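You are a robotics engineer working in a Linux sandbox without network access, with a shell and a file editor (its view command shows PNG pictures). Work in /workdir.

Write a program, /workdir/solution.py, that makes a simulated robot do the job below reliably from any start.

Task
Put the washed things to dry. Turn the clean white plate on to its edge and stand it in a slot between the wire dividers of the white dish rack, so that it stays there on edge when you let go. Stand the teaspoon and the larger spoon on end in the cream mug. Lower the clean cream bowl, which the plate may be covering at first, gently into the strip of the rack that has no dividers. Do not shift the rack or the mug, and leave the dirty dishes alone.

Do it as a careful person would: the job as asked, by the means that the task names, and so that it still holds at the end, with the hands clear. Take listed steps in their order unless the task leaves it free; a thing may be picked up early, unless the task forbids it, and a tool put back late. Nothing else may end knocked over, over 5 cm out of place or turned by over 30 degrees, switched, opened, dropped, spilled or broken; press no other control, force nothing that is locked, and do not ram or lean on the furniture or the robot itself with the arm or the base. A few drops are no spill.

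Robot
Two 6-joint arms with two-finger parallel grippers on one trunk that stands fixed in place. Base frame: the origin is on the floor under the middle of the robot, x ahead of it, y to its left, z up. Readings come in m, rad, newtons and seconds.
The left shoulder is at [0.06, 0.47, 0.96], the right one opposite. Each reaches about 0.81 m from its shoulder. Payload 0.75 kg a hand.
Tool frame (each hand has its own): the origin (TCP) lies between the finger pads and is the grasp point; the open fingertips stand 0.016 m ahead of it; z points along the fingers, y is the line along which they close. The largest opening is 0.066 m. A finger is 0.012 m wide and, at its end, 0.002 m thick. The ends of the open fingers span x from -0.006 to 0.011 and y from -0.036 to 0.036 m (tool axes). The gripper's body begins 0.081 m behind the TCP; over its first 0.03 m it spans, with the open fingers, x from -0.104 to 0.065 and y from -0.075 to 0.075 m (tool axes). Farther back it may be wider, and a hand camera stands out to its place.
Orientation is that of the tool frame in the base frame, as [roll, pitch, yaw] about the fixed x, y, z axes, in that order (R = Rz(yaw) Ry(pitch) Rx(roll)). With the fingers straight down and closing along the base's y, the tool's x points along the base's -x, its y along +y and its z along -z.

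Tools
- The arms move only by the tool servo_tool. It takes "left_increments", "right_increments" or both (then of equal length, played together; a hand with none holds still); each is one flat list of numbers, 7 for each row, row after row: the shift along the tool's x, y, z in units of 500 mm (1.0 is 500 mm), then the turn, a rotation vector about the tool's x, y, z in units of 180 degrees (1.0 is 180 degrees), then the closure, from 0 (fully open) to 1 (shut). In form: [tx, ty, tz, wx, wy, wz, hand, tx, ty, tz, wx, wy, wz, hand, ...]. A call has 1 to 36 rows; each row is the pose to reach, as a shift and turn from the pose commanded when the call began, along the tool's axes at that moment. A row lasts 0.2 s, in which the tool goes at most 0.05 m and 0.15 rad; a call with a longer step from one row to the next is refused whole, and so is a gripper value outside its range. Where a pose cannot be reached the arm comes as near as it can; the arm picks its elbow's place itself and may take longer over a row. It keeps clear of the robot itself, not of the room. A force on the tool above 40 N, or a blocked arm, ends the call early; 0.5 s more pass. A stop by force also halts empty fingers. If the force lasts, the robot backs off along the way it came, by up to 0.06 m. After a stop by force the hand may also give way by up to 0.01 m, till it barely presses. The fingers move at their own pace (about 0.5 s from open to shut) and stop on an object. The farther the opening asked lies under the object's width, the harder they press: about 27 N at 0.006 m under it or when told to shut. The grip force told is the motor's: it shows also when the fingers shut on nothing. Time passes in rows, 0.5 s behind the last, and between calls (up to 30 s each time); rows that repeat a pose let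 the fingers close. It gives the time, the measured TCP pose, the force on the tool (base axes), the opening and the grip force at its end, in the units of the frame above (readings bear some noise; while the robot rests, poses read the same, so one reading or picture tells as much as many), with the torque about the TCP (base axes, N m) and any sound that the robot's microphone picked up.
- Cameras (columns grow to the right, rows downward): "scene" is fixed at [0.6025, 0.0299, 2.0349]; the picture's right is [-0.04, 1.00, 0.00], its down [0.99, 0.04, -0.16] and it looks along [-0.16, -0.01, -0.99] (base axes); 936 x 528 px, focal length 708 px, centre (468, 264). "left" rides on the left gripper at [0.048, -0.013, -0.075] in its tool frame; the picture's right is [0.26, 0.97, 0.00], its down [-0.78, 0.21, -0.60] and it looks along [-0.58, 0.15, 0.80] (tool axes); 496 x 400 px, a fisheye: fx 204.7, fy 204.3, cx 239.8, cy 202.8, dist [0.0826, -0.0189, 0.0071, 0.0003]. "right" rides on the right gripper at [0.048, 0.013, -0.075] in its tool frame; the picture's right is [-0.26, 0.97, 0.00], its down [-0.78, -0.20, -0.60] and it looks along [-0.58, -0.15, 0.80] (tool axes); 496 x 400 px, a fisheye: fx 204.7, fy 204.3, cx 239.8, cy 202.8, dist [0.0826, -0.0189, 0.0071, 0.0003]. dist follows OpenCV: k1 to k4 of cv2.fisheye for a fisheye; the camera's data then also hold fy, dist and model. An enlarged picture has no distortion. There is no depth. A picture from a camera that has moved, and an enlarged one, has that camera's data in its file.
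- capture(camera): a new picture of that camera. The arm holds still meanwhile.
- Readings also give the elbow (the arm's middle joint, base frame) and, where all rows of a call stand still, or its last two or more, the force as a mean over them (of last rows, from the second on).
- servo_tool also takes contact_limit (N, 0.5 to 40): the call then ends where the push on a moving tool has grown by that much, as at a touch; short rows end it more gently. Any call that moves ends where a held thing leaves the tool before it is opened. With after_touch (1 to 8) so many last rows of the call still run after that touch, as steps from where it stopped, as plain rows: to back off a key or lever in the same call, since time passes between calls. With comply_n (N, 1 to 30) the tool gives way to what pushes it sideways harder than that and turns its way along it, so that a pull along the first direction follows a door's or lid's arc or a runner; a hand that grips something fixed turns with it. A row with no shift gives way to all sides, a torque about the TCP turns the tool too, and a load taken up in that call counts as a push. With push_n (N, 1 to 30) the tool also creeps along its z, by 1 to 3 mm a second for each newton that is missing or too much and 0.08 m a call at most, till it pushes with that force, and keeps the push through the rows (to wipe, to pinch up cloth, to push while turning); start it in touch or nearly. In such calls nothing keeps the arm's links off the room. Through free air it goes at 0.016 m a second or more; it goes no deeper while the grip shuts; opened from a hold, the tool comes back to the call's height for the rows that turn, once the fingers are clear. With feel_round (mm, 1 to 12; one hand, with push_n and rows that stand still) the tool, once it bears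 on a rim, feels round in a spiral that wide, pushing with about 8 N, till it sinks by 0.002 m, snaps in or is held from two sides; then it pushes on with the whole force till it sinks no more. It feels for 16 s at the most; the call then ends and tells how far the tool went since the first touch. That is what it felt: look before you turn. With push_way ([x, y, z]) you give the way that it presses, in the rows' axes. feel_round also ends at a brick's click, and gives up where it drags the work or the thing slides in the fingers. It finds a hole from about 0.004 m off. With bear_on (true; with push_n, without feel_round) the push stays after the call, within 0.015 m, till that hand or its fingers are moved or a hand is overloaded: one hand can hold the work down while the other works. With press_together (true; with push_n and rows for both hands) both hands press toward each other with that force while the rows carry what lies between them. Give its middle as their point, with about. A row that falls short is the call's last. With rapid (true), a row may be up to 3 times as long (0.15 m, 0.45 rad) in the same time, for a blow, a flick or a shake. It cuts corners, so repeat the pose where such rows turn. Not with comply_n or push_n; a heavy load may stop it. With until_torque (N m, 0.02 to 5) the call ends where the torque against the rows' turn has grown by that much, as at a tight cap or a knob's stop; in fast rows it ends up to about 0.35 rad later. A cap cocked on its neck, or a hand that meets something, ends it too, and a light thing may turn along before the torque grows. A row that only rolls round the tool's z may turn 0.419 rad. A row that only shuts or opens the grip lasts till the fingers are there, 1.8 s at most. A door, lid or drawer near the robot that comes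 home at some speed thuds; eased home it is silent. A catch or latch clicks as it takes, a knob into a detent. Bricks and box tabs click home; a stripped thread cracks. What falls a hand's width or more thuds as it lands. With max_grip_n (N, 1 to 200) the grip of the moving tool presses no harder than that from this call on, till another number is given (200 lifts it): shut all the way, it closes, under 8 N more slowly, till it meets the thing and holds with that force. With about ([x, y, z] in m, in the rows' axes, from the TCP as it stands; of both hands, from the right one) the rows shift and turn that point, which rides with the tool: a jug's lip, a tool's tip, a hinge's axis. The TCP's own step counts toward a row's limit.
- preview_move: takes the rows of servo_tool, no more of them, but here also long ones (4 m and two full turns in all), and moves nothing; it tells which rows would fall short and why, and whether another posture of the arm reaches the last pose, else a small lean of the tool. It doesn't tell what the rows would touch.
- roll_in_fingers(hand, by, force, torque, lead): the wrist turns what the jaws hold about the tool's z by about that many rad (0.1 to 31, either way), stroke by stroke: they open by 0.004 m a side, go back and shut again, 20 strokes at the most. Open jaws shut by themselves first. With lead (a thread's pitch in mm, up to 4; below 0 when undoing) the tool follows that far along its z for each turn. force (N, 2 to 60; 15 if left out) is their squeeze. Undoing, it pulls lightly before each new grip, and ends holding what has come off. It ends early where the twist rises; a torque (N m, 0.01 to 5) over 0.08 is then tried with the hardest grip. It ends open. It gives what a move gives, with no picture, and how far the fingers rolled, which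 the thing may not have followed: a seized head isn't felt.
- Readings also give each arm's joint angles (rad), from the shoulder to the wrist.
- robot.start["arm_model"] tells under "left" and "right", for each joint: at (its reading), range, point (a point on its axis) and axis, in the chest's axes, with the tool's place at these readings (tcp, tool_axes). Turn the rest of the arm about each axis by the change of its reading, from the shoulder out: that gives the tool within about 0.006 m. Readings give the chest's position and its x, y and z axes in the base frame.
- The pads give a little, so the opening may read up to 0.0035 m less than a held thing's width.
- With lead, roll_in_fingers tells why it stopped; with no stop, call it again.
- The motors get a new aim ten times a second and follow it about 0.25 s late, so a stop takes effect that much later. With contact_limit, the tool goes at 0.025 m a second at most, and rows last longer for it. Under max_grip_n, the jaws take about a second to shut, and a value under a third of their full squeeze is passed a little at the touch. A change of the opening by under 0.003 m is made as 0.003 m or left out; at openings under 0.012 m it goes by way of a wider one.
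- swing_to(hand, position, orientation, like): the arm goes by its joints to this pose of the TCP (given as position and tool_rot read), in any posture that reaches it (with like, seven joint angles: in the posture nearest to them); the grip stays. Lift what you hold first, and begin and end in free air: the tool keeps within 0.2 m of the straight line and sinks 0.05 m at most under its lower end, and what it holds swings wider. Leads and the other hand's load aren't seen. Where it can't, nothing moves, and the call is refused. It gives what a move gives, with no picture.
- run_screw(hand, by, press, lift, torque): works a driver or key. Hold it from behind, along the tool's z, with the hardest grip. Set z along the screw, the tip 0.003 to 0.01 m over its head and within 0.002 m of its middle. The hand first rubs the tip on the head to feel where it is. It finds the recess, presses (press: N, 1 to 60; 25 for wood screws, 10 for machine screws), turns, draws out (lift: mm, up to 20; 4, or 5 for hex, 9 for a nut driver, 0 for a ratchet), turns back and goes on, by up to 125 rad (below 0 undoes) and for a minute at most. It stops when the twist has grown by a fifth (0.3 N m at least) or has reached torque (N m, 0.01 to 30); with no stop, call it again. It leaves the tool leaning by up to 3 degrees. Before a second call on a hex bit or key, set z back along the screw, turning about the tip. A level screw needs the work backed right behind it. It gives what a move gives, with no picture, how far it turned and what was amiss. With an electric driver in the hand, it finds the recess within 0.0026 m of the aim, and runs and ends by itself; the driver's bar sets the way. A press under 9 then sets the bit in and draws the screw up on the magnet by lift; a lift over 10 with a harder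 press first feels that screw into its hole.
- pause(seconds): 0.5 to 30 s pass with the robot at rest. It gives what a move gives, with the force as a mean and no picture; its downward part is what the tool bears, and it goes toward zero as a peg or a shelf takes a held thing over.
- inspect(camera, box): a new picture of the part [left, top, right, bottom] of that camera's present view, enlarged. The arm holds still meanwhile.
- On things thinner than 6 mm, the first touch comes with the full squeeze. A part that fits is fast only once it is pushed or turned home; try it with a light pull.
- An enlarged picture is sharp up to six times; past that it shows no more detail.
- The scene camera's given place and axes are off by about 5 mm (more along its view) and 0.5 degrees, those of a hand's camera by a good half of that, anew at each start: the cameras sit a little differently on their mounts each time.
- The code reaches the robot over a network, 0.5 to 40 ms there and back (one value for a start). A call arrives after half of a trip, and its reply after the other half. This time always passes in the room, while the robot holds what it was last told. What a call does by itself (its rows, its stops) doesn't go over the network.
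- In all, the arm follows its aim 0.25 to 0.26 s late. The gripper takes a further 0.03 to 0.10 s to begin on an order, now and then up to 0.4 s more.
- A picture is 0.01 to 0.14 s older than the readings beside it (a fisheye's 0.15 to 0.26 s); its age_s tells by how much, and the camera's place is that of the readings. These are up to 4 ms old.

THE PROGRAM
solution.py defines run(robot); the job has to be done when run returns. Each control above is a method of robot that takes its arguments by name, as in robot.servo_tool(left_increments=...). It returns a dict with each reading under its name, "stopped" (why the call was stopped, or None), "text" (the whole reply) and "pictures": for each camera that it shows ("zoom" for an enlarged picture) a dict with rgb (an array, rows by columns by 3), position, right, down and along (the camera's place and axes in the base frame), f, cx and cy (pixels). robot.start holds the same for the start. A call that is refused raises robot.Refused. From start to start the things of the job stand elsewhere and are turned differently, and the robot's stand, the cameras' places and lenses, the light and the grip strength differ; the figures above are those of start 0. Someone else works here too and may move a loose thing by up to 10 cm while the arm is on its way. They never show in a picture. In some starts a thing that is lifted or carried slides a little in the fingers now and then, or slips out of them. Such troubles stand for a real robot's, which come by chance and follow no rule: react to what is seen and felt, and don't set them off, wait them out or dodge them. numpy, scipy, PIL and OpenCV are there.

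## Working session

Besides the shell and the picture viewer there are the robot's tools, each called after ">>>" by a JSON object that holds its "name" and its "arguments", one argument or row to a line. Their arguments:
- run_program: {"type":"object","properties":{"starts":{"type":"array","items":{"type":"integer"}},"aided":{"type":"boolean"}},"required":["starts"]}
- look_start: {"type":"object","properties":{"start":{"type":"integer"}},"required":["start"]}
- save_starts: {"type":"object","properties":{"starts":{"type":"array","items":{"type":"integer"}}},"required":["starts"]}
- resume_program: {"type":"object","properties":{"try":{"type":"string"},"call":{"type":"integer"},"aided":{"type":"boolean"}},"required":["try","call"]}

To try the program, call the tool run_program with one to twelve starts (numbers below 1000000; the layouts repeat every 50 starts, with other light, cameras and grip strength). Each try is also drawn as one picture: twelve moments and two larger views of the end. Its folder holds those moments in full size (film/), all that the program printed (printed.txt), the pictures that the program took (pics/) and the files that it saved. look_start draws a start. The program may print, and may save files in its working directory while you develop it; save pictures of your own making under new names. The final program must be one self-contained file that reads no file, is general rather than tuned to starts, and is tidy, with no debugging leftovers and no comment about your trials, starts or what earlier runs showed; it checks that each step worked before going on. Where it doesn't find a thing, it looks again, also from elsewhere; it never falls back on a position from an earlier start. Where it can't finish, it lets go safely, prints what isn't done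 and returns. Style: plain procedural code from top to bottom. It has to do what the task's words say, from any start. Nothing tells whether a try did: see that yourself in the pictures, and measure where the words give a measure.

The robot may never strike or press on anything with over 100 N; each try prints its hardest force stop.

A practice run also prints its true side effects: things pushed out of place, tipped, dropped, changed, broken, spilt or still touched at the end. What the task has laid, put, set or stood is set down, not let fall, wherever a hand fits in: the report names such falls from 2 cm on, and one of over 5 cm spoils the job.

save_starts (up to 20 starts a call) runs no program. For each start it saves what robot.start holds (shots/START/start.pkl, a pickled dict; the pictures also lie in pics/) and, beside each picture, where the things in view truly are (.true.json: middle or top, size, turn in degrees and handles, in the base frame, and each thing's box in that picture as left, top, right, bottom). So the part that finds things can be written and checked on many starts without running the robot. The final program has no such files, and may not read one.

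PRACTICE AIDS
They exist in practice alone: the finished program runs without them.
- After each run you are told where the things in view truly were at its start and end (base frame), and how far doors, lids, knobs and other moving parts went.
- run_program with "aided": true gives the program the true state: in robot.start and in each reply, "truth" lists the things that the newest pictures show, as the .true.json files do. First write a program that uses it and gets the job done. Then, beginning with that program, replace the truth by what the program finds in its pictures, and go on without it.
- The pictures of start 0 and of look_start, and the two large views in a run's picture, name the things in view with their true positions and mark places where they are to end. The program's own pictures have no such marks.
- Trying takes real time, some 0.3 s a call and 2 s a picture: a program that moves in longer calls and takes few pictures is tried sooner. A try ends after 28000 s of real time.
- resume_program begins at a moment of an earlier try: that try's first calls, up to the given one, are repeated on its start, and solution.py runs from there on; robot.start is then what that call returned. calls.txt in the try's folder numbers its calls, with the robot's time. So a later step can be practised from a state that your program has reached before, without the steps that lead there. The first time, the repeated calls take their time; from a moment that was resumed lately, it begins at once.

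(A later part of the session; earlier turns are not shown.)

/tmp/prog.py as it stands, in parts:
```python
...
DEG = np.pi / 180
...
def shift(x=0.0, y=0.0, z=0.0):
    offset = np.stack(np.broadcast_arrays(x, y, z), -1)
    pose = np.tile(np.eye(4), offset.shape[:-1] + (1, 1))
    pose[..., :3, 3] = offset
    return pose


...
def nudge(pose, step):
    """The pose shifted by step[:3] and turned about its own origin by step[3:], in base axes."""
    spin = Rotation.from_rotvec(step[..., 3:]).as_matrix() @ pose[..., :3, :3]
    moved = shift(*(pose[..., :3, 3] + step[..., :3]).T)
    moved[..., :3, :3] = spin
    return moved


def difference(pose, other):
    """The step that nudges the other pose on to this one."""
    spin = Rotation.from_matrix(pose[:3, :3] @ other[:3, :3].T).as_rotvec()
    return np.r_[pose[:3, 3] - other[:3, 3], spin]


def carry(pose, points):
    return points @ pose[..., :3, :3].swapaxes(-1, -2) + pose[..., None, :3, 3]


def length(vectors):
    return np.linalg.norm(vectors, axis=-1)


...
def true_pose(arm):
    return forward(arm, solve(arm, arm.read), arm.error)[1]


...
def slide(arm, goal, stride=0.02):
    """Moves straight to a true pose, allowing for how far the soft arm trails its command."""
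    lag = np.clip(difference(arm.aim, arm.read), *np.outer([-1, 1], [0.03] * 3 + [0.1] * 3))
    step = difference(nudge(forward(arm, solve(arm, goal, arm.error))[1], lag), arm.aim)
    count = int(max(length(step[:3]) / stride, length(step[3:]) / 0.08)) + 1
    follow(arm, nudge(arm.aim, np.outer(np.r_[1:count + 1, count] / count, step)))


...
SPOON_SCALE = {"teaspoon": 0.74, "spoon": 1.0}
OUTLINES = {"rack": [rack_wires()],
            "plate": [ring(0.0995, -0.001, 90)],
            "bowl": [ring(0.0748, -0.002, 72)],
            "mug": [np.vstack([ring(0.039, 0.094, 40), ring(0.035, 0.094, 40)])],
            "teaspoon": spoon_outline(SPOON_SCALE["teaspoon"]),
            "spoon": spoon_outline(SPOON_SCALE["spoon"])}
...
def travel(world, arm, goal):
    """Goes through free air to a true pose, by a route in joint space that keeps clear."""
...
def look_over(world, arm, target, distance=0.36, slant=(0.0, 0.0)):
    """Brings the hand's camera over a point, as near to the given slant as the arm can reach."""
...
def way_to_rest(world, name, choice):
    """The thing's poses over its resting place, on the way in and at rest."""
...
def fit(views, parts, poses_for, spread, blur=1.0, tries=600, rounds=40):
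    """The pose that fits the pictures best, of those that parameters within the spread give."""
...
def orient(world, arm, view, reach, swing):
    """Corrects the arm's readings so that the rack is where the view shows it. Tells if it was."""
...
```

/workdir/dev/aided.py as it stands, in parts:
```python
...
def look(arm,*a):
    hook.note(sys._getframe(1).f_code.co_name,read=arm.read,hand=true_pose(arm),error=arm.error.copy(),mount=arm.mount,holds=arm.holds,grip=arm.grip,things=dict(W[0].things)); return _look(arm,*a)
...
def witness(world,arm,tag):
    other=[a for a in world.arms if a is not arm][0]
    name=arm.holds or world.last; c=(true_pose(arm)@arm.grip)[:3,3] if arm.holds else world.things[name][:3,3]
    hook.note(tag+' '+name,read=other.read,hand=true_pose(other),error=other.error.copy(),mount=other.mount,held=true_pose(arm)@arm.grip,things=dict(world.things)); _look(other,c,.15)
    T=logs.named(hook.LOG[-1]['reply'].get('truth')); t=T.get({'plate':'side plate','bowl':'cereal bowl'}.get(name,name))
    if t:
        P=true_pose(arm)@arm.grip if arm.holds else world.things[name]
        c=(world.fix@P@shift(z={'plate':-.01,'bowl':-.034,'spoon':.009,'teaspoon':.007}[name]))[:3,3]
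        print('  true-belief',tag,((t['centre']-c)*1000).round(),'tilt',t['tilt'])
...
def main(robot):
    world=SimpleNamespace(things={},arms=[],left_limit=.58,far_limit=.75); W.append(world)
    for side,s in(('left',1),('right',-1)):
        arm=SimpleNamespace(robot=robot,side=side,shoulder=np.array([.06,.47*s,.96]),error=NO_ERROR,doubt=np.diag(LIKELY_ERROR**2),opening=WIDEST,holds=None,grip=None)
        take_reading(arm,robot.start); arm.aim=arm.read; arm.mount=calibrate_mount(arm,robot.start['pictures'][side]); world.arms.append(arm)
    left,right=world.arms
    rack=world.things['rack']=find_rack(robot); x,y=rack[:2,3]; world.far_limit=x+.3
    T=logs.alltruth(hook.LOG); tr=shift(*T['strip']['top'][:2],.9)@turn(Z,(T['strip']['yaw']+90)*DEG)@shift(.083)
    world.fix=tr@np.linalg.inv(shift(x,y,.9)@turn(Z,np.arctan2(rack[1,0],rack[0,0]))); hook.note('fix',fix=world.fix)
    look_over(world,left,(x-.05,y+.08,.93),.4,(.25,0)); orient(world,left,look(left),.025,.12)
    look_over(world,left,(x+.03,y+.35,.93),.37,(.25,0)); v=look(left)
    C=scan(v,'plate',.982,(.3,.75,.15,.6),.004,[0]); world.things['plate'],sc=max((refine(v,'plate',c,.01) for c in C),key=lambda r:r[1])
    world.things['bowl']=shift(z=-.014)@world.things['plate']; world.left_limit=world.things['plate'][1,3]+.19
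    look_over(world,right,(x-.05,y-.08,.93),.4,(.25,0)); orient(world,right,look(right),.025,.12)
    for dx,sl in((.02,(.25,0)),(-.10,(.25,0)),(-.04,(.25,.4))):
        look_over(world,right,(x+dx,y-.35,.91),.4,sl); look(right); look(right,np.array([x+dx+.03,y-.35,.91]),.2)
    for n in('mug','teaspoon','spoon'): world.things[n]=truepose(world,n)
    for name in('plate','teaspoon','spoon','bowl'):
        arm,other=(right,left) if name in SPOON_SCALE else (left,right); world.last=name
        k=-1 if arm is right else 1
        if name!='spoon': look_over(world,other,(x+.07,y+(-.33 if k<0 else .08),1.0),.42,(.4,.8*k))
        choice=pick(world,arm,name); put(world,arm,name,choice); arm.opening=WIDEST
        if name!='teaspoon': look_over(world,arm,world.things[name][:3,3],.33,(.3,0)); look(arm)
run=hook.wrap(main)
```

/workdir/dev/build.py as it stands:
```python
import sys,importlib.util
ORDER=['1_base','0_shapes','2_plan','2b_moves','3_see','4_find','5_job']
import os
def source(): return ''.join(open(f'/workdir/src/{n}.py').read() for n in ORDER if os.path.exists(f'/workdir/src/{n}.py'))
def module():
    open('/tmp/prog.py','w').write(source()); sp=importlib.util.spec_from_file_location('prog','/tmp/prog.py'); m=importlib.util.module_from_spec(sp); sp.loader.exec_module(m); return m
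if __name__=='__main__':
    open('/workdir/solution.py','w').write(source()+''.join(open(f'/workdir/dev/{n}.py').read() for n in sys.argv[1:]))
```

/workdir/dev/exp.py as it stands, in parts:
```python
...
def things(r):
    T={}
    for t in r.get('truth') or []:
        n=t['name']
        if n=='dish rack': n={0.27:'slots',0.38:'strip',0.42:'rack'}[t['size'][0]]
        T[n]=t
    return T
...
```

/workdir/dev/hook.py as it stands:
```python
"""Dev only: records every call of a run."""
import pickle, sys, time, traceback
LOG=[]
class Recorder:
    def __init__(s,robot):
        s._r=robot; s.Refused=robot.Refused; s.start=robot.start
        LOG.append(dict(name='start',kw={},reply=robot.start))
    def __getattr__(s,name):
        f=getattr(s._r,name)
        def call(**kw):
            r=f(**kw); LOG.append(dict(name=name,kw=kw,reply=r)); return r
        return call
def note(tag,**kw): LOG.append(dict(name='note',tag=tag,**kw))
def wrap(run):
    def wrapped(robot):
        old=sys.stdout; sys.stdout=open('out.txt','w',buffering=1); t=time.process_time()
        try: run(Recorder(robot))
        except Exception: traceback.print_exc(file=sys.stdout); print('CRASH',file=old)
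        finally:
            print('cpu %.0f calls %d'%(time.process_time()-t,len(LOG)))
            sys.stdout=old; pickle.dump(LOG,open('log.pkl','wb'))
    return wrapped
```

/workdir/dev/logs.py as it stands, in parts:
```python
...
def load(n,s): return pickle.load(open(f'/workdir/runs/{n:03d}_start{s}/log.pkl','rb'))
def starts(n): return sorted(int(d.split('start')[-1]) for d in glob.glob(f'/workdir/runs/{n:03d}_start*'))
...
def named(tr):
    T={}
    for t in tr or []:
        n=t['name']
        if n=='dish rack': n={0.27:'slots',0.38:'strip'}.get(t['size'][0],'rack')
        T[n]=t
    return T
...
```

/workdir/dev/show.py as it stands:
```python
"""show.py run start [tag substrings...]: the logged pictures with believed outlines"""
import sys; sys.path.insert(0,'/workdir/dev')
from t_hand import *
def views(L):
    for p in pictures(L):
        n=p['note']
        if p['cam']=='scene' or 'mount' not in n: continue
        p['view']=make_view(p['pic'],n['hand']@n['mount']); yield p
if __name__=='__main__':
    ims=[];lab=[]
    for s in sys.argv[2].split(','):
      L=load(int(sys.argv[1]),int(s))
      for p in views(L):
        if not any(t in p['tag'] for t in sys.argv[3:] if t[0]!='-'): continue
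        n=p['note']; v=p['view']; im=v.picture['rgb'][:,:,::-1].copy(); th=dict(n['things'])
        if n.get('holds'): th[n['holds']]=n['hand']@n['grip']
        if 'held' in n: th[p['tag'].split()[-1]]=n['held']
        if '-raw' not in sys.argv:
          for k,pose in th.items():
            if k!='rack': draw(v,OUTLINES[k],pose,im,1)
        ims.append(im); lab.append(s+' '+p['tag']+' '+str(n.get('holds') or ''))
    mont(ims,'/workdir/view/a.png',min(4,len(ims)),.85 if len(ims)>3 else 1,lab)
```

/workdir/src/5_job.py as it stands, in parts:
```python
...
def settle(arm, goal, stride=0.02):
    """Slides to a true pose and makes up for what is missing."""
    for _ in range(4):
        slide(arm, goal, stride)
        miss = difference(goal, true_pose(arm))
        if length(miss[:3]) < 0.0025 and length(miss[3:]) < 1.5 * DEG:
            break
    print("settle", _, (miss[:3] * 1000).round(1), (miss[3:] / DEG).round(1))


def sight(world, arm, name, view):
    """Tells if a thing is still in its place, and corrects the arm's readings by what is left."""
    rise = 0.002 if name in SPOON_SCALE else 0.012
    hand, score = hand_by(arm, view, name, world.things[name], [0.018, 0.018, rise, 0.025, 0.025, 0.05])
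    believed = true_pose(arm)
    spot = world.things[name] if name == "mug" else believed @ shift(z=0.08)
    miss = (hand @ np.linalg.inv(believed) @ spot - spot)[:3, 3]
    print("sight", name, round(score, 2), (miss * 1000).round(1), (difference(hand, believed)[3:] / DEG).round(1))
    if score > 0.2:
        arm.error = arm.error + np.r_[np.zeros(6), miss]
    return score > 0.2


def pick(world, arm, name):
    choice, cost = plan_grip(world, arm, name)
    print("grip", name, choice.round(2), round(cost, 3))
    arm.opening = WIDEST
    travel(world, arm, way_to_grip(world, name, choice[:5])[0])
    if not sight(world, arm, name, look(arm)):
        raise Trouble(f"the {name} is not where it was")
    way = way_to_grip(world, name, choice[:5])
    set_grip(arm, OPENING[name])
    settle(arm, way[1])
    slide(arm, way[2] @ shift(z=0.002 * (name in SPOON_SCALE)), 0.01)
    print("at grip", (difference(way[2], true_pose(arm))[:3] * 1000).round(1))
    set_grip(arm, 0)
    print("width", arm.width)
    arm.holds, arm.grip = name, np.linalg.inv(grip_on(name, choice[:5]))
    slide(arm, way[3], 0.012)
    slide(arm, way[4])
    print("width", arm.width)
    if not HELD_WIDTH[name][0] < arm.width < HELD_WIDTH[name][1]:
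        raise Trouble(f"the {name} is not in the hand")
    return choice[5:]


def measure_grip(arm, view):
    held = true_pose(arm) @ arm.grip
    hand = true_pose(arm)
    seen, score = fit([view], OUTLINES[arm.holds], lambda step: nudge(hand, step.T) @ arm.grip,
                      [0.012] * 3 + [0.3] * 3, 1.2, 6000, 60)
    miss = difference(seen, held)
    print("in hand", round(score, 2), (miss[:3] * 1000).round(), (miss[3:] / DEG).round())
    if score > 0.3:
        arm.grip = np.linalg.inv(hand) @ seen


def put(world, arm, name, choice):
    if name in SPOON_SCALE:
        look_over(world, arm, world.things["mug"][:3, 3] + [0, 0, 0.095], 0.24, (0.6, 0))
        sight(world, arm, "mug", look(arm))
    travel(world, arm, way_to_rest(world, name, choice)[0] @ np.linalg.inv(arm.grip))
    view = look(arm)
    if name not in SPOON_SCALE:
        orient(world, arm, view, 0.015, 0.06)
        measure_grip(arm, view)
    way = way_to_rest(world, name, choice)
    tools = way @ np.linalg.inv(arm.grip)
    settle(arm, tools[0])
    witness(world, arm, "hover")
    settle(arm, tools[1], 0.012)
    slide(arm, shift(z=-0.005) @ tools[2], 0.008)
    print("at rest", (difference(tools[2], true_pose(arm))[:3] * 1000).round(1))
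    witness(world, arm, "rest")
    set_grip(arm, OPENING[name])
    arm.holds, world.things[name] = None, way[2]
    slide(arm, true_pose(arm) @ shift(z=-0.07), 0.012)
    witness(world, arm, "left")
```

View /workdir/view/a.png

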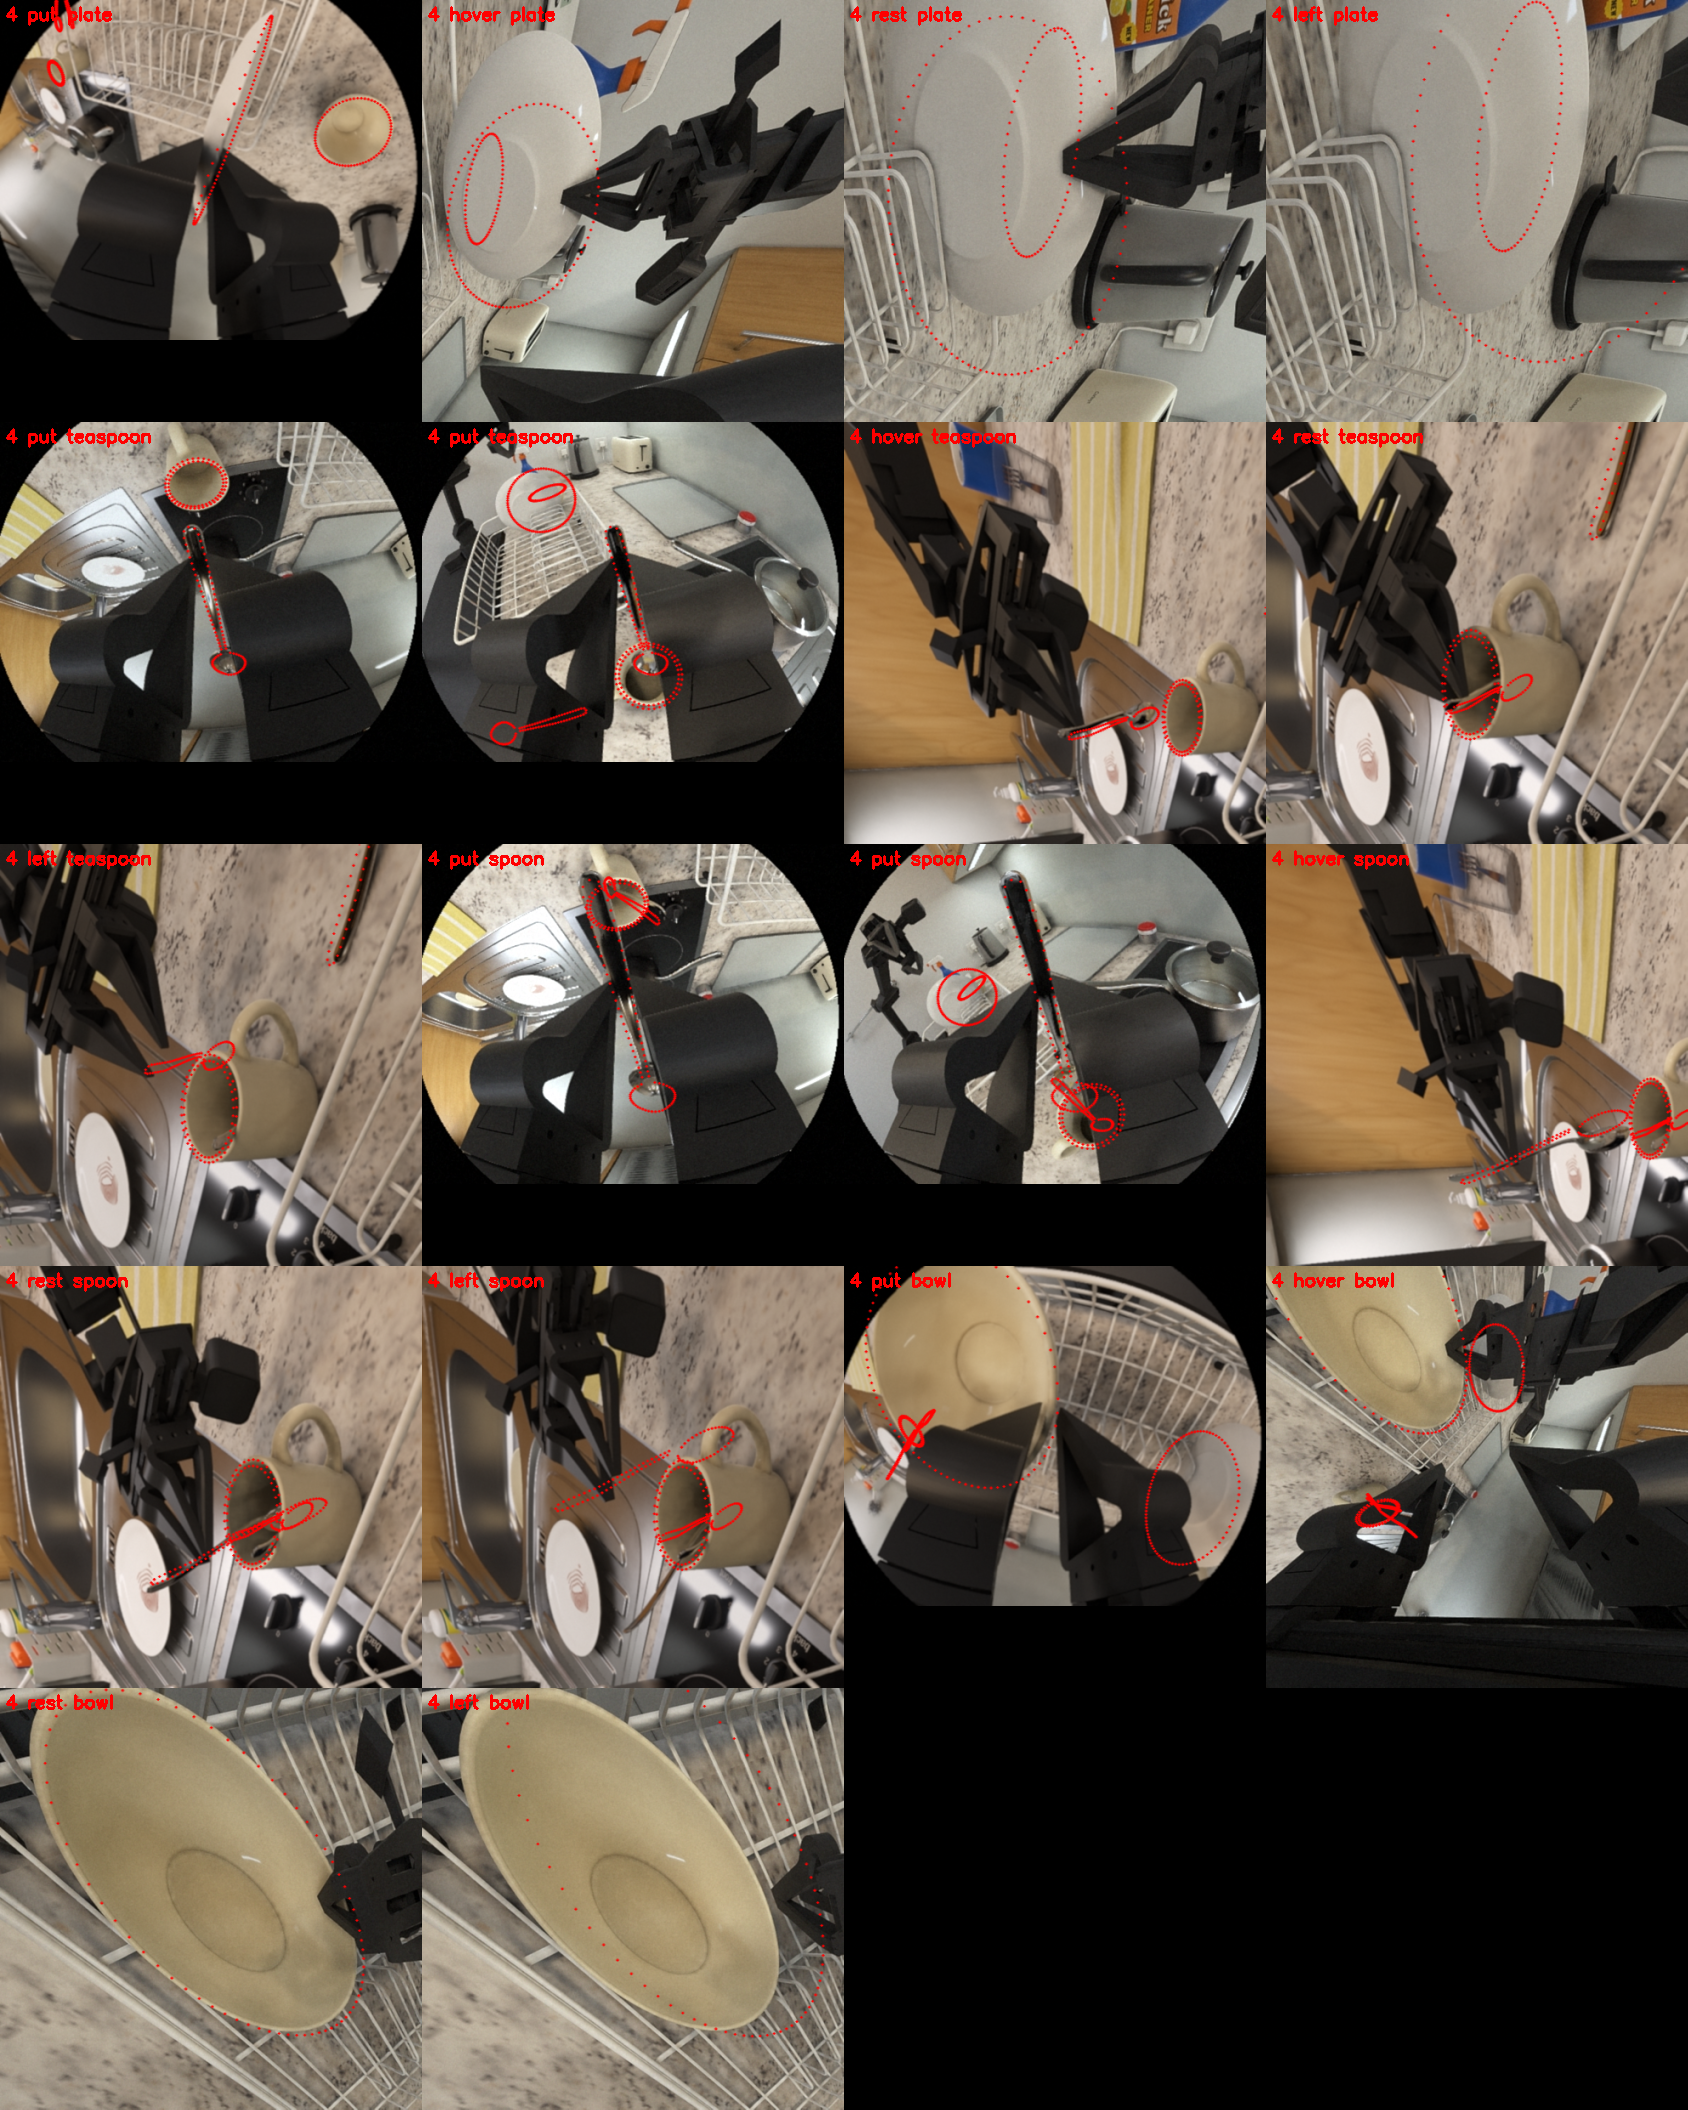

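```bash
cd /workdir
python3 - <<'E'
s=open('src/5_job.py').read()
a=s.index('def measure_grip'); b=s.index('    way = way_to_rest(world, name, choice)\n    tools')
s=s[:a]+'''def measure_grip(arm, views):
    """Finds how the held thing has slid or twisted between the pads."""
    hand = true_pose(arm)
    seen, score = fit(views, OUTLINES[arm.holds],
                      lambda step: hand @ nudge(np.eye(4), step.T) @ arm.grip,
                      [0.015, 0.003, 0.015, 0.1, 0.6, 0.1], 1.2, 8000, 80)
    miss = difference(np.linalg.inv(hand) @ seen @ np.linalg.inv(arm.grip), np.eye(4))
    print("in hand", round(score, 2), (miss[:3] * 1000).round(), (miss[3:] / DEG).round())
    if score > 0.3:
        arm.grip = np.linalg.inv(hand) @ seen


def put(world, arm, name, choice):
    helper = next(other for other in world.arms if other is not arm)
    if name in SPOON_SCALE:
        look_over(world, arm, world.things["mug"][:3, 3] + [0, 0, 0.095], 0.26, (0.5, 0))
        sight(world, arm, "mug", look(arm))
    hover = way_to_rest(world, name, choice)[0]
    travel(world, arm, hover @ np.linalg.inv(arm.grip))
    look_over(world, helper, hover[:3, 3], 0.45, (0.3, -np.sign(helper.shoulder[Y])))
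    if name in SPOON_SCALE:
        views = [look(arm), look(helper, hover[:3, 3], 0.13)]
    else:
        views = [look(arm), look(helper)]
        orient(world, arm, views[0], 0.015, 0.04)
        orient(world, helper, views[1], 0.015, 0.04)
    measure_grip(arm, views)
'''+s[b:]
s=s.replace('rise = 0.002 if name in SPOON_SCALE else 0.012','rise = 0.012 if name == "plate" else 0.003')
s=s.replace('slide(arm, way[2] @ shift(z=0.002 * (name in SPOON_SCALE)), 0.01)','slide(arm, shift(z=-0.005 * (name in SPOON_SCALE)) @ way[2], 0.01)')
s=s.replace('    witness(world, arm, "hover")\n','').replace('    print("settle", _, (miss[:3] * 1000).round(1), (miss[3:] / DEG).round(1))\n','')
s=s.replace('    print("width", arm.width)\n    arm.holds','    arm.holds')
open('src/5_job.py','w').write(s)
s=open('dev/aided.py').read()
s=s.replace("        if name!='spoon': look_over(world,other,(x+.07,y+(-.33 if k<0 else .08),1.0),.42,(.4,.8*k))\n","        if name!='spoon': look_over(world,other,(x,y+.35*k*-1,.93),.37,(.25,0))\n")
s=s.replace("if name!='teaspoon': look_over(world,arm,world.things[name][:3,3],.33,(.3,0)); look(arm)","look_over(world,arm,world.things[name][:3,3],.33,(.3,0)); look(arm); look(arm,world.things[name][:3,3],.13)")
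s=s.replace("W=[]","""W=[]
_take=take_reading
def take_reading(arm,reply):
    _take(arm,reply)
    if arm.holds and hook.LOG[-1]['name']=='servo_tool': hook.LOG[-1]['held']=(arm.holds,true_pose(arm),arm.grip,sys._getframe(2).f_code.co_name)""")
s=s.replace("hand=true_pose(other),error","hand=true_pose(other),error")
open('dev/aided.py','w').write(s)
E
cat > dev/slips.py <<'E'
"""true place of the held thing in the hand, call by call (only changes)"""
import sys; sys.path.insert(0,'/workdir/dev')
from show import *
NM={'plate':'side plate','bowl':'cereal bowl','spoon':'spoon','teaspoon':'teaspoon','mug':'mug','rack':'strip'}
for s in starts(int(sys.argv[1])):
    L=load(int(sys.argv[1]),s); fix=[e for e in L if e.get('tag')=='fix'][0]['fix']; last={}; pos={}; done=set()
    for i,e in enumerate(L):
        if 'reply' not in e: continue
        r=e['reply']; T=named(r.get('truth'))
        if r.get('stopped'): print(s,i,r['time'],'STOP',r['stopped'][:150])
        for k in r:
            if 'sound' in k or 'heard' in k or 'thud' in k: print(s,i,r['time'],k,r[k])
        if 'held' in e:
            n,hand,grip,by=e['held']; done.add(n)
            if NM[n] in T:
                c=carry(np.linalg.inv(fix@hand),np.array([T[NM[n]]['centre']]))[0]*1000
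                if n not in last or length(c-last[n])>float(sys.argv[2]): print(s,i,r['time'],n,by,c.round(),'w',r[('right' if 'spoon' in n else 'left')+'_gripper_width']) if n in last else 0; last[n]=c
        for n,t in NM.items():
            if t in T and n not in done:
                c=np.array(T[t].get('centre',T[t].get('top')))
                if n in pos and length(c-pos[n][0])>.003: print(s,i,r['time'],'MOVED',n,((c-pos[n][0])*1000).round(),T[t]['yaw']-pos[n][1],'since',pos[n][2],r['left_position'],r['right_position'])
                pos[n]=c,T[t]['yaw'],r['time']
E
python3 dev/build.py aided
```

```text
(no output)
```

>>> {"name": "run_program", "arguments": {
  "starts": [1,9,62,73,85,130],
  "aided": true
}}

```text
start 1: the program ran to its end; ended at 123 s after 67 calls; force stops 0; side effects: none; picture: runs/016_start1/film.png
truly, at the start (base frame, m): side plate middle [0.46, 0.38, 0.972], turned -90.0 degrees; teaspoon middle [0.37, -0.32, 0.907], turned -180.0 degrees; spoon middle [0.309, -0.345, 0.909], turned -180.0 degrees; cereal bowl middle [0.46, 0.38, 0.934], turned -90.0 degrees; dish rack top [0.485, -0.015, 0.924], turned 85.0 degrees; spray bottle trigger middle [0.364, 0.661, 1.125], turned to -0.0 degrees (shut 0.0, open 20.0); spray bottle middle [0.4, 0.655, 1.035], turned -10.0 degrees; mug middle [0.48, -0.318, 0.947], turned -90.0 degrees; kitchen scale tare button middle [0.299, 0.765, 0.919], slid to -0.0 (shut 0.0, open 0.002); dish cloth middle [0.39, -0.747, 0.904], its own corners [[0.253, -0.63, 0.903], [0.267, -0.881, 0.904], [0.526, -0.867, 0.905], [0.509, -0.611, 0.903]], 100% lying open; front ring knob middle [0.613, -0.359, 0.913], turned to 0.0 degrees (shut 0.0, open 270.0); kitchen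 scale middle [0.385, 0.82, 0.909], turned -90.0 degrees; kettle switch middle [0.596, 0.718, 0.938], turned to 0.0 degrees (shut 0.0, open 14.0)
truly, at the end (base frame, m): side plate middle [0.355, -0.041, 1.022], turned -5.0 degrees; dish rack top [0.351, -0.044, 0.924], turned 85.0 degrees; teaspoon middle [0.37, -0.32, 0.907], turned -180.0 degrees; drying mug top [0.48, -0.3, 0.907], turned -90.0 degrees; spoon middle [0.309, -0.345, 0.909], turned -180.0 degrees; cereal bowl middle [0.46, 0.38, 0.934], turned -90.0 degrees; dish rack top [0.485, -0.015, 0.924], turned 85.0 degrees; mug middle [0.48, -0.318, 0.947], turned -90.0 degrees; front ring knob middle [0.613, -0.359, 0.913], turned to 0.0 degrees (shut 0.0, open 270.0); back ring knob middle [0.613, -0.239, 0.913], turned to 0.0 degrees (shut 0.0, open 270.0); dishwasher program dial middle [0.263, -0.413, 0.782], turned to 0.0 degrees (shut 0.0, open 240.0); dish rack middle [0.402, -0.008, 0.963], turned 85.0 degrees; saucepan middle [0.765, -0.299, 0.953], turned 125.0 degrees; spray bottle middle [0.4, 0.655, 1.035], turned -10.0 degrees; saucepan lid middle [0.813, -0.367, 1.019], turned 125.0 degrees; dish cloth middle [0.39, -0.747, 0.904], its own corners [[0.253, -0.63, 0.903], [0.267, -0.881, 0.904], [0.526, -0.867, 0.905], [0.509, -0.611, 0.903]], 100% lying open
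truly, parts that move: spray bottle trigger turns from 0 (shut) to 20 (open) degrees: -0 at the start, -0 to -0 on the way, -0 at the end; kitchen scale tare button slides from 0 (shut) to 2 (open) mm: -0 at the start, -0 to -0 on the way, -0 at the end; front ring knob turns from 0 (shut) to 270 (open) degrees: 0 at the start, 0 to 0 on the way, 0 at the end; kettle switch turns from 0 (shut) to 14 (open) degrees: 0 at the start, 0 to 0 on the way, 0 at the end; dishwasher program dial turns from 0 (shut) to 240 (open) degrees: 0 at the start, 0 to 0 on the way, 0 at the end; back ring knob turns from 0 (shut) to 270 (open) degrees: 0 at the start, 0 to 0 on the way, 0 at the end; cooker hood low fan button slides from 0 (shut) to 2 (open) mm: -0 at the start, -0 to -0 on the way, -0 at the end; cooker hood high fan button slides from 0 (shut) to 2 (open) mm: -0 at the start, -0 to -0 on the way, -0 at the end
CRASH

start 9: the program ran to its end; ended at 117 s after 68 calls; force stops 0; side effects: none; picture: runs/016_start9/film.png
truly, at the start (base frame, m): side plate middle [0.56, 0.38, 0.972], turned -90.0 degrees; dish rack top [0.548, 0.04, 0.924], turned -90.0 degrees; teaspoon middle [0.578, -0.284, 0.907], turned -138.0 degrees; drying mug top [0.613, -0.39, 0.907], turned -95.0 degrees; spoon middle [0.409, -0.345, 0.909], turned -180.0 degrees; cereal bowl middle [0.56, 0.38, 0.934], turned -90.0 degrees; dish rack top [0.417, 0.0, 0.924], turned -90.0 degrees; spray bottle trigger middle [0.464, 0.661, 1.125], turned to -0.0 degrees (shut 0.0, open 20.0); spray bottle middle [0.5, 0.655, 1.035], turned -10.0 degrees; dishwasher program dial middle [0.363, -0.413, 0.782], turned to 0.0 degrees (shut 0.0, open 240.0); mug middle [0.611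, -0.408, 0.947], turned -95.0 degrees; kitchen scale tare button middle [0.399, 0.765, 0.919], slid to -0.0 (shut 0.0, open 0.002); dish cloth middle [0.49, -0.747, 0.904], its own corners [[0.353, -0.63, 0.903], [0.367, -0.881, 0.904], [0.626, -0.867, 0.905], [0.609, -0.611, 0.903]], 100% lying open
truly, at the end (base frame, m): side plate middle [0.544, 0.153, 1.023], turned 1.0 degrees; dish rack top [0.548, 0.04, 0.924], turned -90.0 degrees; teaspoon middle [0.578, -0.284, 0.907], turned -138.0 degrees; drying mug top [0.613, -0.39, 0.907], turned -95.0 degrees; spoon middle [0.409, -0.345, 0.909], turned -180.0 degrees; cereal bowl middle [0.56, 0.38, 0.934], turned -90.0 degrees; dish rack top [0.417, 0.0, 0.924], turned -90.0 degrees; back ring knob middle [0.713, -0.239, 0.913], turned to 0.0 degrees (shut 0.0, open 270.0); mug middle [0.611, -0.408, 0.947], turned -95.0 degrees; front ring knob middle [0.713, -0.359, 0.913], turned to 0.0 degrees (shut 0.0, open 270.0); dish rack middle [0.5, 0.0, 0.963], turned -90.0 degrees; saucepan middle [0.865, -0.299, 0.953], turned 125.0 degrees; saucepan lid middle [0.913, -0.367, 1.019], turned 125.0 degrees; spray bottle middle [0.5, 0.655, 1.035], turned -10.0 degrees
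truly, parts that move: spray bottle trigger turns from 0 (shut) to 20 (open) degrees: -0 at the start, -0 to -0 on the way, -0 at the end; dishwasher program dial turns from 0 (shut) to 240 (open) degrees: 0 at the start, 0 to 0 on the way, 0 at the end; kitchen scale tare button slides from 0 (shut) to 2 (open) mm: -0 at the start, -0 to -0 on the way, -0 at the end; cooker hood light button slides from 0 (shut) to 2 (open) mm: -0 at the start, -0 to -0 on the way, -0 at the end; front ring knob turns from 0 (shut) to 270 (open) degrees: 0 at the start, 0 to 0 on the way, 0 at the end; back ring knob turns from 0 (shut) to 270 (open) degrees: 0 at the start, 0 to 0 on the way, 0 at the end; kettle switch turns from 0 (shut) to 14 (open) degrees: 0 at the start, 0 to 0 on the way, 0 at the end; top drawer slides from 0 (shut) to 475 (open) mm: 0 at the start, 0 to 0 on the way, 0 at the end
CRASH

start 62: the program ran to its end; ended at 178 s after 100 calls; force stops 0; side effects: none; picture: runs/016_start62/film.png
truly, at the start (base frame, m): side plate middle [0.51, 0.33, 0.972], turned -90.0 degrees; dish rack top [0.498, -0.01, 0.924], turned -90.0 degrees; teaspoon middle [0.362, -0.458, 0.907], turned -4.0 degrees; spoon middle [0.359, -0.395, 0.909], turned -180.0 degrees; cereal bowl middle [0.51, 0.33, 0.934], turned -90.0 degrees; dish rack top [0.367, -0.05, 0.924], turned -90.0 degrees; spray bottle middle [0.45, 0.605, 1.035], turned -10.0 degrees; mug middle [0.523, -0.399, 0.947], turned -75.0 degrees; kitchen scale tare button middle [0.349, 0.715, 0.919], slid to -0.0 (shut 0.0, open 0.002); dishwasher program dial middle [0.313, -0.463, 0.782], turned to 0.0 degrees (shut 0.0, open 240.0); dishwasher power button middle [0.322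, -0.405, 0.776], slid to -0.0 (shut 0.0, open 0.002); kitchen scale middle [0.435, 0.77, 0.909], turned -90.0 degrees; dish cloth middle [0.44, -0.797, 0.904], its own corners [[0.303, -0.68, 0.903], [0.317, -0.931, 0.904], [0.576, -0.917, 0.905], [0.559, -0.661, 0.903]], 100% lying open; front ring knob middle [0.663, -0.409, 0.913], turned to 0.0 degrees (shut 0.0, open 270.0)
truly, at the end (base frame, m): side plate middle [0.504, 0.091, 1.021], turned -10.0 degrees; dish rack top [0.498, -0.016, 0.924], turned -90.0 degrees; teaspoon middle [0.518, -0.362, 0.97], turned -84.0 degrees; drying mug top [0.518, -0.382, 0.907], turned -75.0 degrees; spoon middle [0.381, -0.399, 0.909], turned 173.0 degrees; cereal bowl middle [0.51, 0.33, 0.934], turned -90.0 degrees; dish rack top [0.367, -0.055, 0.924], turned -90.0 degrees; mug middle [0.523, -0.399, 0.947], turned -75.0 degrees; dishwasher power button middle [0.322, -0.405, 0.776], slid to -0.0 (shut 0.0, open 0.002); dishwasher program dial middle [0.313, -0.463, 0.782], turned to 0.0 degrees (shut 0.0, open 240.0); front ring knob middle [0.663, -0.409, 0.913], turned to 0.0 degrees (shut 0.0, open 270.0); back ring knob middle [0.663, -0.289, 0.913], turned to 0.0 degrees (shut 0.0, open 270.0); dish rack middle [0.45, -0.055, 0.963], turned -90.0 degrees; dish cloth middle [0.44, -0.797, 0.904], its own corners [[0.303, -0.68, 0.903], [0.317, -0.931, 0.904], [0.576, -0.917, 0.905], [0.559, -0.661, 0.903]], 100% lying open
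truly, parts that move: kitchen scale tare button slides from 0 (shut) to 2 (open) mm: -0 at the start, -0 to -0 on the way, -0 at the end; dishwasher program dial turns from 0 (shut) to 240 (open) degrees: 0 at the start, 0 to 0 on the way, 0 at the end; dishwasher power button slides from 0 (shut) to 2 (open) mm: -0 at the start, -0 to -0 on the way, -0 at the end; front ring knob turns from 0 (shut) to 270 (open) degrees: 0 at the start, 0 to 0 on the way, 0 at the end; spray bottle trigger turns from 0 (shut) to 20 (open) degrees: -0 at the start, -0 to -0 on the way, -0 at the end; back ring knob turns from 0 (shut) to 270 (open) degrees: 0 at the start, 0 to 0 on the way, 0 at the end; cooker hood light button slides from 0 (shut) to 2 (open) mm: -0 at the start, -0 to -0 on the way, -0 at the end; cooker hood low fan button slides from 0 (shut) to 2 (open) mm: -0 at the start, -0 to -0 on the way, -0 at the end
CRASH

start 73: the program ran to its end; ended at 283 s after 155 calls; force stops 0; side effects: none; picture: runs/016_start73/film.png
truly, at the start (base frame, m): side plate middle [0.51, 0.43, 0.972], turned -90.0 degrees; dish rack top [0.483, 0.108, 0.924], turned -89.0 degrees; teaspoon middle [0.382, -0.388, 0.907], turned -37.0 degrees; spoon middle [0.359, -0.295, 0.909], turned -180.0 degrees; dish rack top [0.353, 0.066, 0.924], turned -89.0 degrees; spray bottle trigger middle [0.414, 0.711, 1.125], turned to -0.0 degrees (shut 0.0, open 20.0); spray bottle middle [0.45, 0.705, 1.035], turned -10.0 degrees; mug middle [0.529, -0.335, 0.947], turned -73.0 degrees; dish cloth middle [0.44, -0.697, 0.904], its own corners [[0.303, -0.58, 0.903], [0.317, -0.831, 0.904], [0.576, -0.817, 0.905], [0.559, -0.561, 0.903]], 100% lying open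; dishwasher program dial middle [0.313, -0.363, 0.782], turned to 0.0 degrees (shut 0.0, open 240.0); kitchen scale tare button middle [0.349, 0.815, 0.919], slid to -0.0 (shut 0.0, open 0.002)
truly, at the end (base frame, m): side plate middle [0.453, 0.251, 1.014], turned 0.0 degrees; dish rack top [0.481, 0.109, 0.925], turned -89.0 degrees; teaspoon middle [0.531, -0.297, 0.971], turned -87.0 degrees; drying mug top [0.524, -0.318, 0.907], turned -73.0 degrees; spoon middle [0.549, -0.309, 0.983], turned -157.0 degrees; cereal bowl middle [0.362, -0.012, 0.967], turned -171.0 degrees; dish rack top [0.351, 0.067, 0.919], turned -89.0 degrees; dish rack middle [0.431, 0.07, 0.963], turned -89.0 degrees
truly, parts that move: spray bottle trigger turns from 0 (shut) to 20 (open) degrees: -0 at the start, -0 to -0 on the way, -0 at the end; dishwasher program dial turns from 0 (shut) to 240 (open) degrees: 0 at the start, 0 to 0 on the way, 0 at the end; kitchen scale tare button slides from 0 (shut) to 2 (open) mm: -0 at the start, -0 to -0 on the way, -0 at the end; front ring knob turns from 0 (shut) to 270 (open) degrees: 0 at the start, 0 to 0 on the way, 0 at the end; back ring knob turns from 0 (shut) to 270 (open) degrees: 0 at the start, 0 to 0 on the way, 0 at the end; kettle switch turns from 0 (shut) to 14 (open) degrees: 0 at the start, 0 to 0 on the way, 0 at the end; kettle lid turns from 0 (shut) to 82 (open) degrees: -0 at the start, -0 to -0 on the way, -0 at the end; top drawer slides from 0 (shut) to 475 (open) mm: 0 at the start, 0 to 0 on the way, 0 at the end

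start 85: the program ran to its end; ended at 85 s after 41 calls; force stops 1, the hardest at 40 N; side effects: side plate is still touched; picture: runs/016_start85/film.png
truly, at the start (base frame, m): side plate middle [0.46, 0.33, 0.972], turned -90.0 degrees; dish rack top [0.356, -0.053, 0.924], turned 94.0 degrees; teaspoon middle [0.343, -0.482, 0.907], turned -40.0 degrees; spoon middle [0.309, -0.395, 0.909], turned -180.0 degrees; dish rack top [0.484, -0.004, 0.924], turned 94.0 degrees; spray bottle trigger middle [0.364, 0.611, 1.125], turned to -0.0 degrees (shut 0.0, open 20.0); spray bottle middle [0.4, 0.605, 1.035], turned -10.0 degrees; mug middle [0.48, -0.368, 0.947], turned -90.0 degrees; kitchen scale tare button middle [0.299, 0.715, 0.919], slid to -0.0 (shut 0.0, open 0.002); dishwasher program dial middle [0.263, -0.463, 0.782], turned to 0.0 degrees (shut 0.0, open 240.0); kitchen scale middle [0.385, 0.77, 0.909], turned -90.0 degrees; front ring knob middle [0.613, -0.409, 0.913], turned to 0.0 degrees (shut 0.0, open 270.0); kettle switch middle [0.596, 0.668, 0.938], turned to 0.0 degrees (shut 0.0, open 14.0); dish cloth middle [0.39, -0.797, 0.904], its own corners [[0.253, -0.68, 0.903], [0.267, -0.931, 0.904], [0.526, -0.917, 0.905], [0.509, -0.661, 0.903]], 100% lying open; back ring knob middle [0.613, -0.289, 0.913], turned to 0.0 degrees (shut 0.0, open 270.0)
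truly, at the end (base frame, m): side plate middle [0.344, -0.014, 1.107], turned 2.0 degrees; teaspoon middle [0.343, -0.482, 0.907], turned -40.0 degrees; drying mug top [0.48, -0.35, 0.907], turned -90.0 degrees; spoon middle [0.309, -0.395, 0.909], turned -180.0 degrees; cereal bowl middle [0.46, 0.33, 0.934], turned -90.0 degrees; dish rack top [0.484, -0.004, 0.924], turned 94.0 degrees; dish rack middle [0.401, -0.01, 0.963], turned 94.0 degrees; cooker hood light button middle [0.604, -0.429, 1.562], slid to -0.0 (shut 0.0, open 0.002); cooker hood low fan button middle [0.604, -0.479, 1.562], slid to -0.0 (shut 0.0, open 0.002); cooker hood high fan button middle [0.604, -0.514, 1.562], slid to -0.0 (shut 0.0, open 0.002); mug middle [0.48, -0.368, 0.947], turned -90.0 degrees
truly, parts that move: spray bottle trigger turns from 0 (shut) to 20 (open) degrees: -0 at the start, -0 to -0 on the way, -0 at the end; kitchen scale tare button slides from 0 (shut) to 2 (open) mm: -0 at the start, -0 to -0 on the way, -0 at the end; dishwasher program dial turns from 0 (shut) to 240 (open) degrees: 0 at the start, 0 to 0 on the way, 0 at the end; front ring knob turns from 0 (shut) to 270 (open) degrees: 0 at the start, 0 to 0 on the way, 0 at the end; kettle switch turns from 0 (shut) to 14 (open) degrees: 0 at the start, 0 to 0 on the way, 0 at the end; back ring knob turns from 0 (shut) to 270 (open) degrees: 0 at the start, 0 to 0 on the way, 0 at the end; cooker hood light button slides from 0 (shut) to 2 (open) mm: -0 at the start, -0 to -0 on the way, -0 at the end; cooker hood low fan button slides from 0 (shut) to 2 (open) mm: -0 at the start, -0 to -0 on the way, -0 at the end
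CRASH

start 130: the program ran to its end; ended at 119 s after 67 calls; force stops 0; side effects: none; picture: runs/016_start130/film.png
truly, at the start (base frame, m): side plate middle [0.51, 0.33, 0.972], turned -90.0 degrees; dish rack top [0.498, -0.01, 0.924], turned -90.0 degrees; teaspoon middle [0.463, -0.325, 0.907], turned -162.0 degrees; drying mug top [0.533, -0.448, 0.907], turned -74.0 degrees; spoon middle [0.359, -0.395, 0.909], turned -180.0 degrees; dish rack top [0.367, -0.05, 0.924], turned -90.0 degrees; spray bottle middle [0.45, 0.605, 1.035], turned -10.0 degrees; mug middle [0.538, -0.465, 0.947], turned -74.0 degrees; kitchen scale tare button middle [0.349, 0.715, 0.919], slid to -0.0 (shut 0.0, open 0.002); dishwasher program dial middle [0.313, -0.463, 0.782], turned to 0.0 degrees (shut 0.0, open 240.0); kitchen scale middle [0.435, 0.77, 0.909], turned -90.0 degrees; dish cloth middle [0.44, -0.797, 0.904], its own corners [[0.303, -0.68, 0.903], [0.317, -0.931, 0.904], [0.576, -0.917, 0.905], [0.559, -0.661, 0.903]], 100% lying open; front ring knob middle [0.663, -0.409, 0.913], turned to 0.0 degrees (shut 0.0, open 270.0)
truly, at the end (base frame, m): side plate middle [0.478, 0.097, 1.02], turned -8.0 degrees; dish rack top [0.498, -0.01, 0.924], turned -90.0 degrees; teaspoon middle [0.463, -0.325, 0.907], turned -162.0 degrees; drying mug top [0.533, -0.448, 0.907], turned -74.0 degrees; spoon middle [0.359, -0.395, 0.909], turned -180.0 degrees; cereal bowl middle [0.51, 0.33, 0.934], turned -90.0 degrees; dish rack top [0.367, -0.05, 0.924], turned -90.0 degrees; mug middle [0.538, -0.465, 0.947], turned -74.0 degrees; back ring knob middle [0.663, -0.289, 0.913], turned to 0.0 degrees (shut 0.0, open 270.0); front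 ring knob middle [0.663, -0.409, 0.913], turned to 0.0 degrees (shut 0.0, open 270.0); dish rack middle [0.45, -0.05, 0.963], turned -90.0 degrees; spray bottle trigger middle [0.414, 0.611, 1.125], turned to -0.0 degrees (shut 0.0, open 20.0); saucepan middle [0.815, -0.349, 0.953], turned 125.0 degrees; saucepan lid middle [0.863, -0.417, 1.019], turned 125.0 degrees; spray bottle middle [0.45, 0.605, 1.035], turned -10.0 degrees
truly, parts that move: kitchen scale tare button slides from 0 (shut) to 2 (open) mm: -0 at the start, -0 to -0 on the way, -0 at the end; dishwasher program dial turns from 0 (shut) to 240 (open) degrees: 0 at the start, 0 to 0 on the way, 0 at the end; front ring knob turns from 0 (shut) to 270 (open) degrees: 0 at the start, 0 to 0 on the way, 0 at the end; spray bottle trigger turns from 0 (shut) to 20 (open) degrees: -0 at the start, -0 to -0 on the way, -0 at the end; back ring knob turns from 0 (shut) to 270 (open) degrees: 0 at the start, 0 to 0 on the way, 0 at the end; top drawer slides from 0 (shut) to 475 (open) mm: 0 at the start, 0 to 0 on the way, 0 at the end; kettle switch turns from 0 (shut) to 14 (open) degrees: 0 at the start, 0 to 0 on the way, 0 at the end; second drawer slides from 0 (shut) to 475 (open) mm: 0 at the start, 0 to 0 on the way, 0 at the end
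CRASH
```

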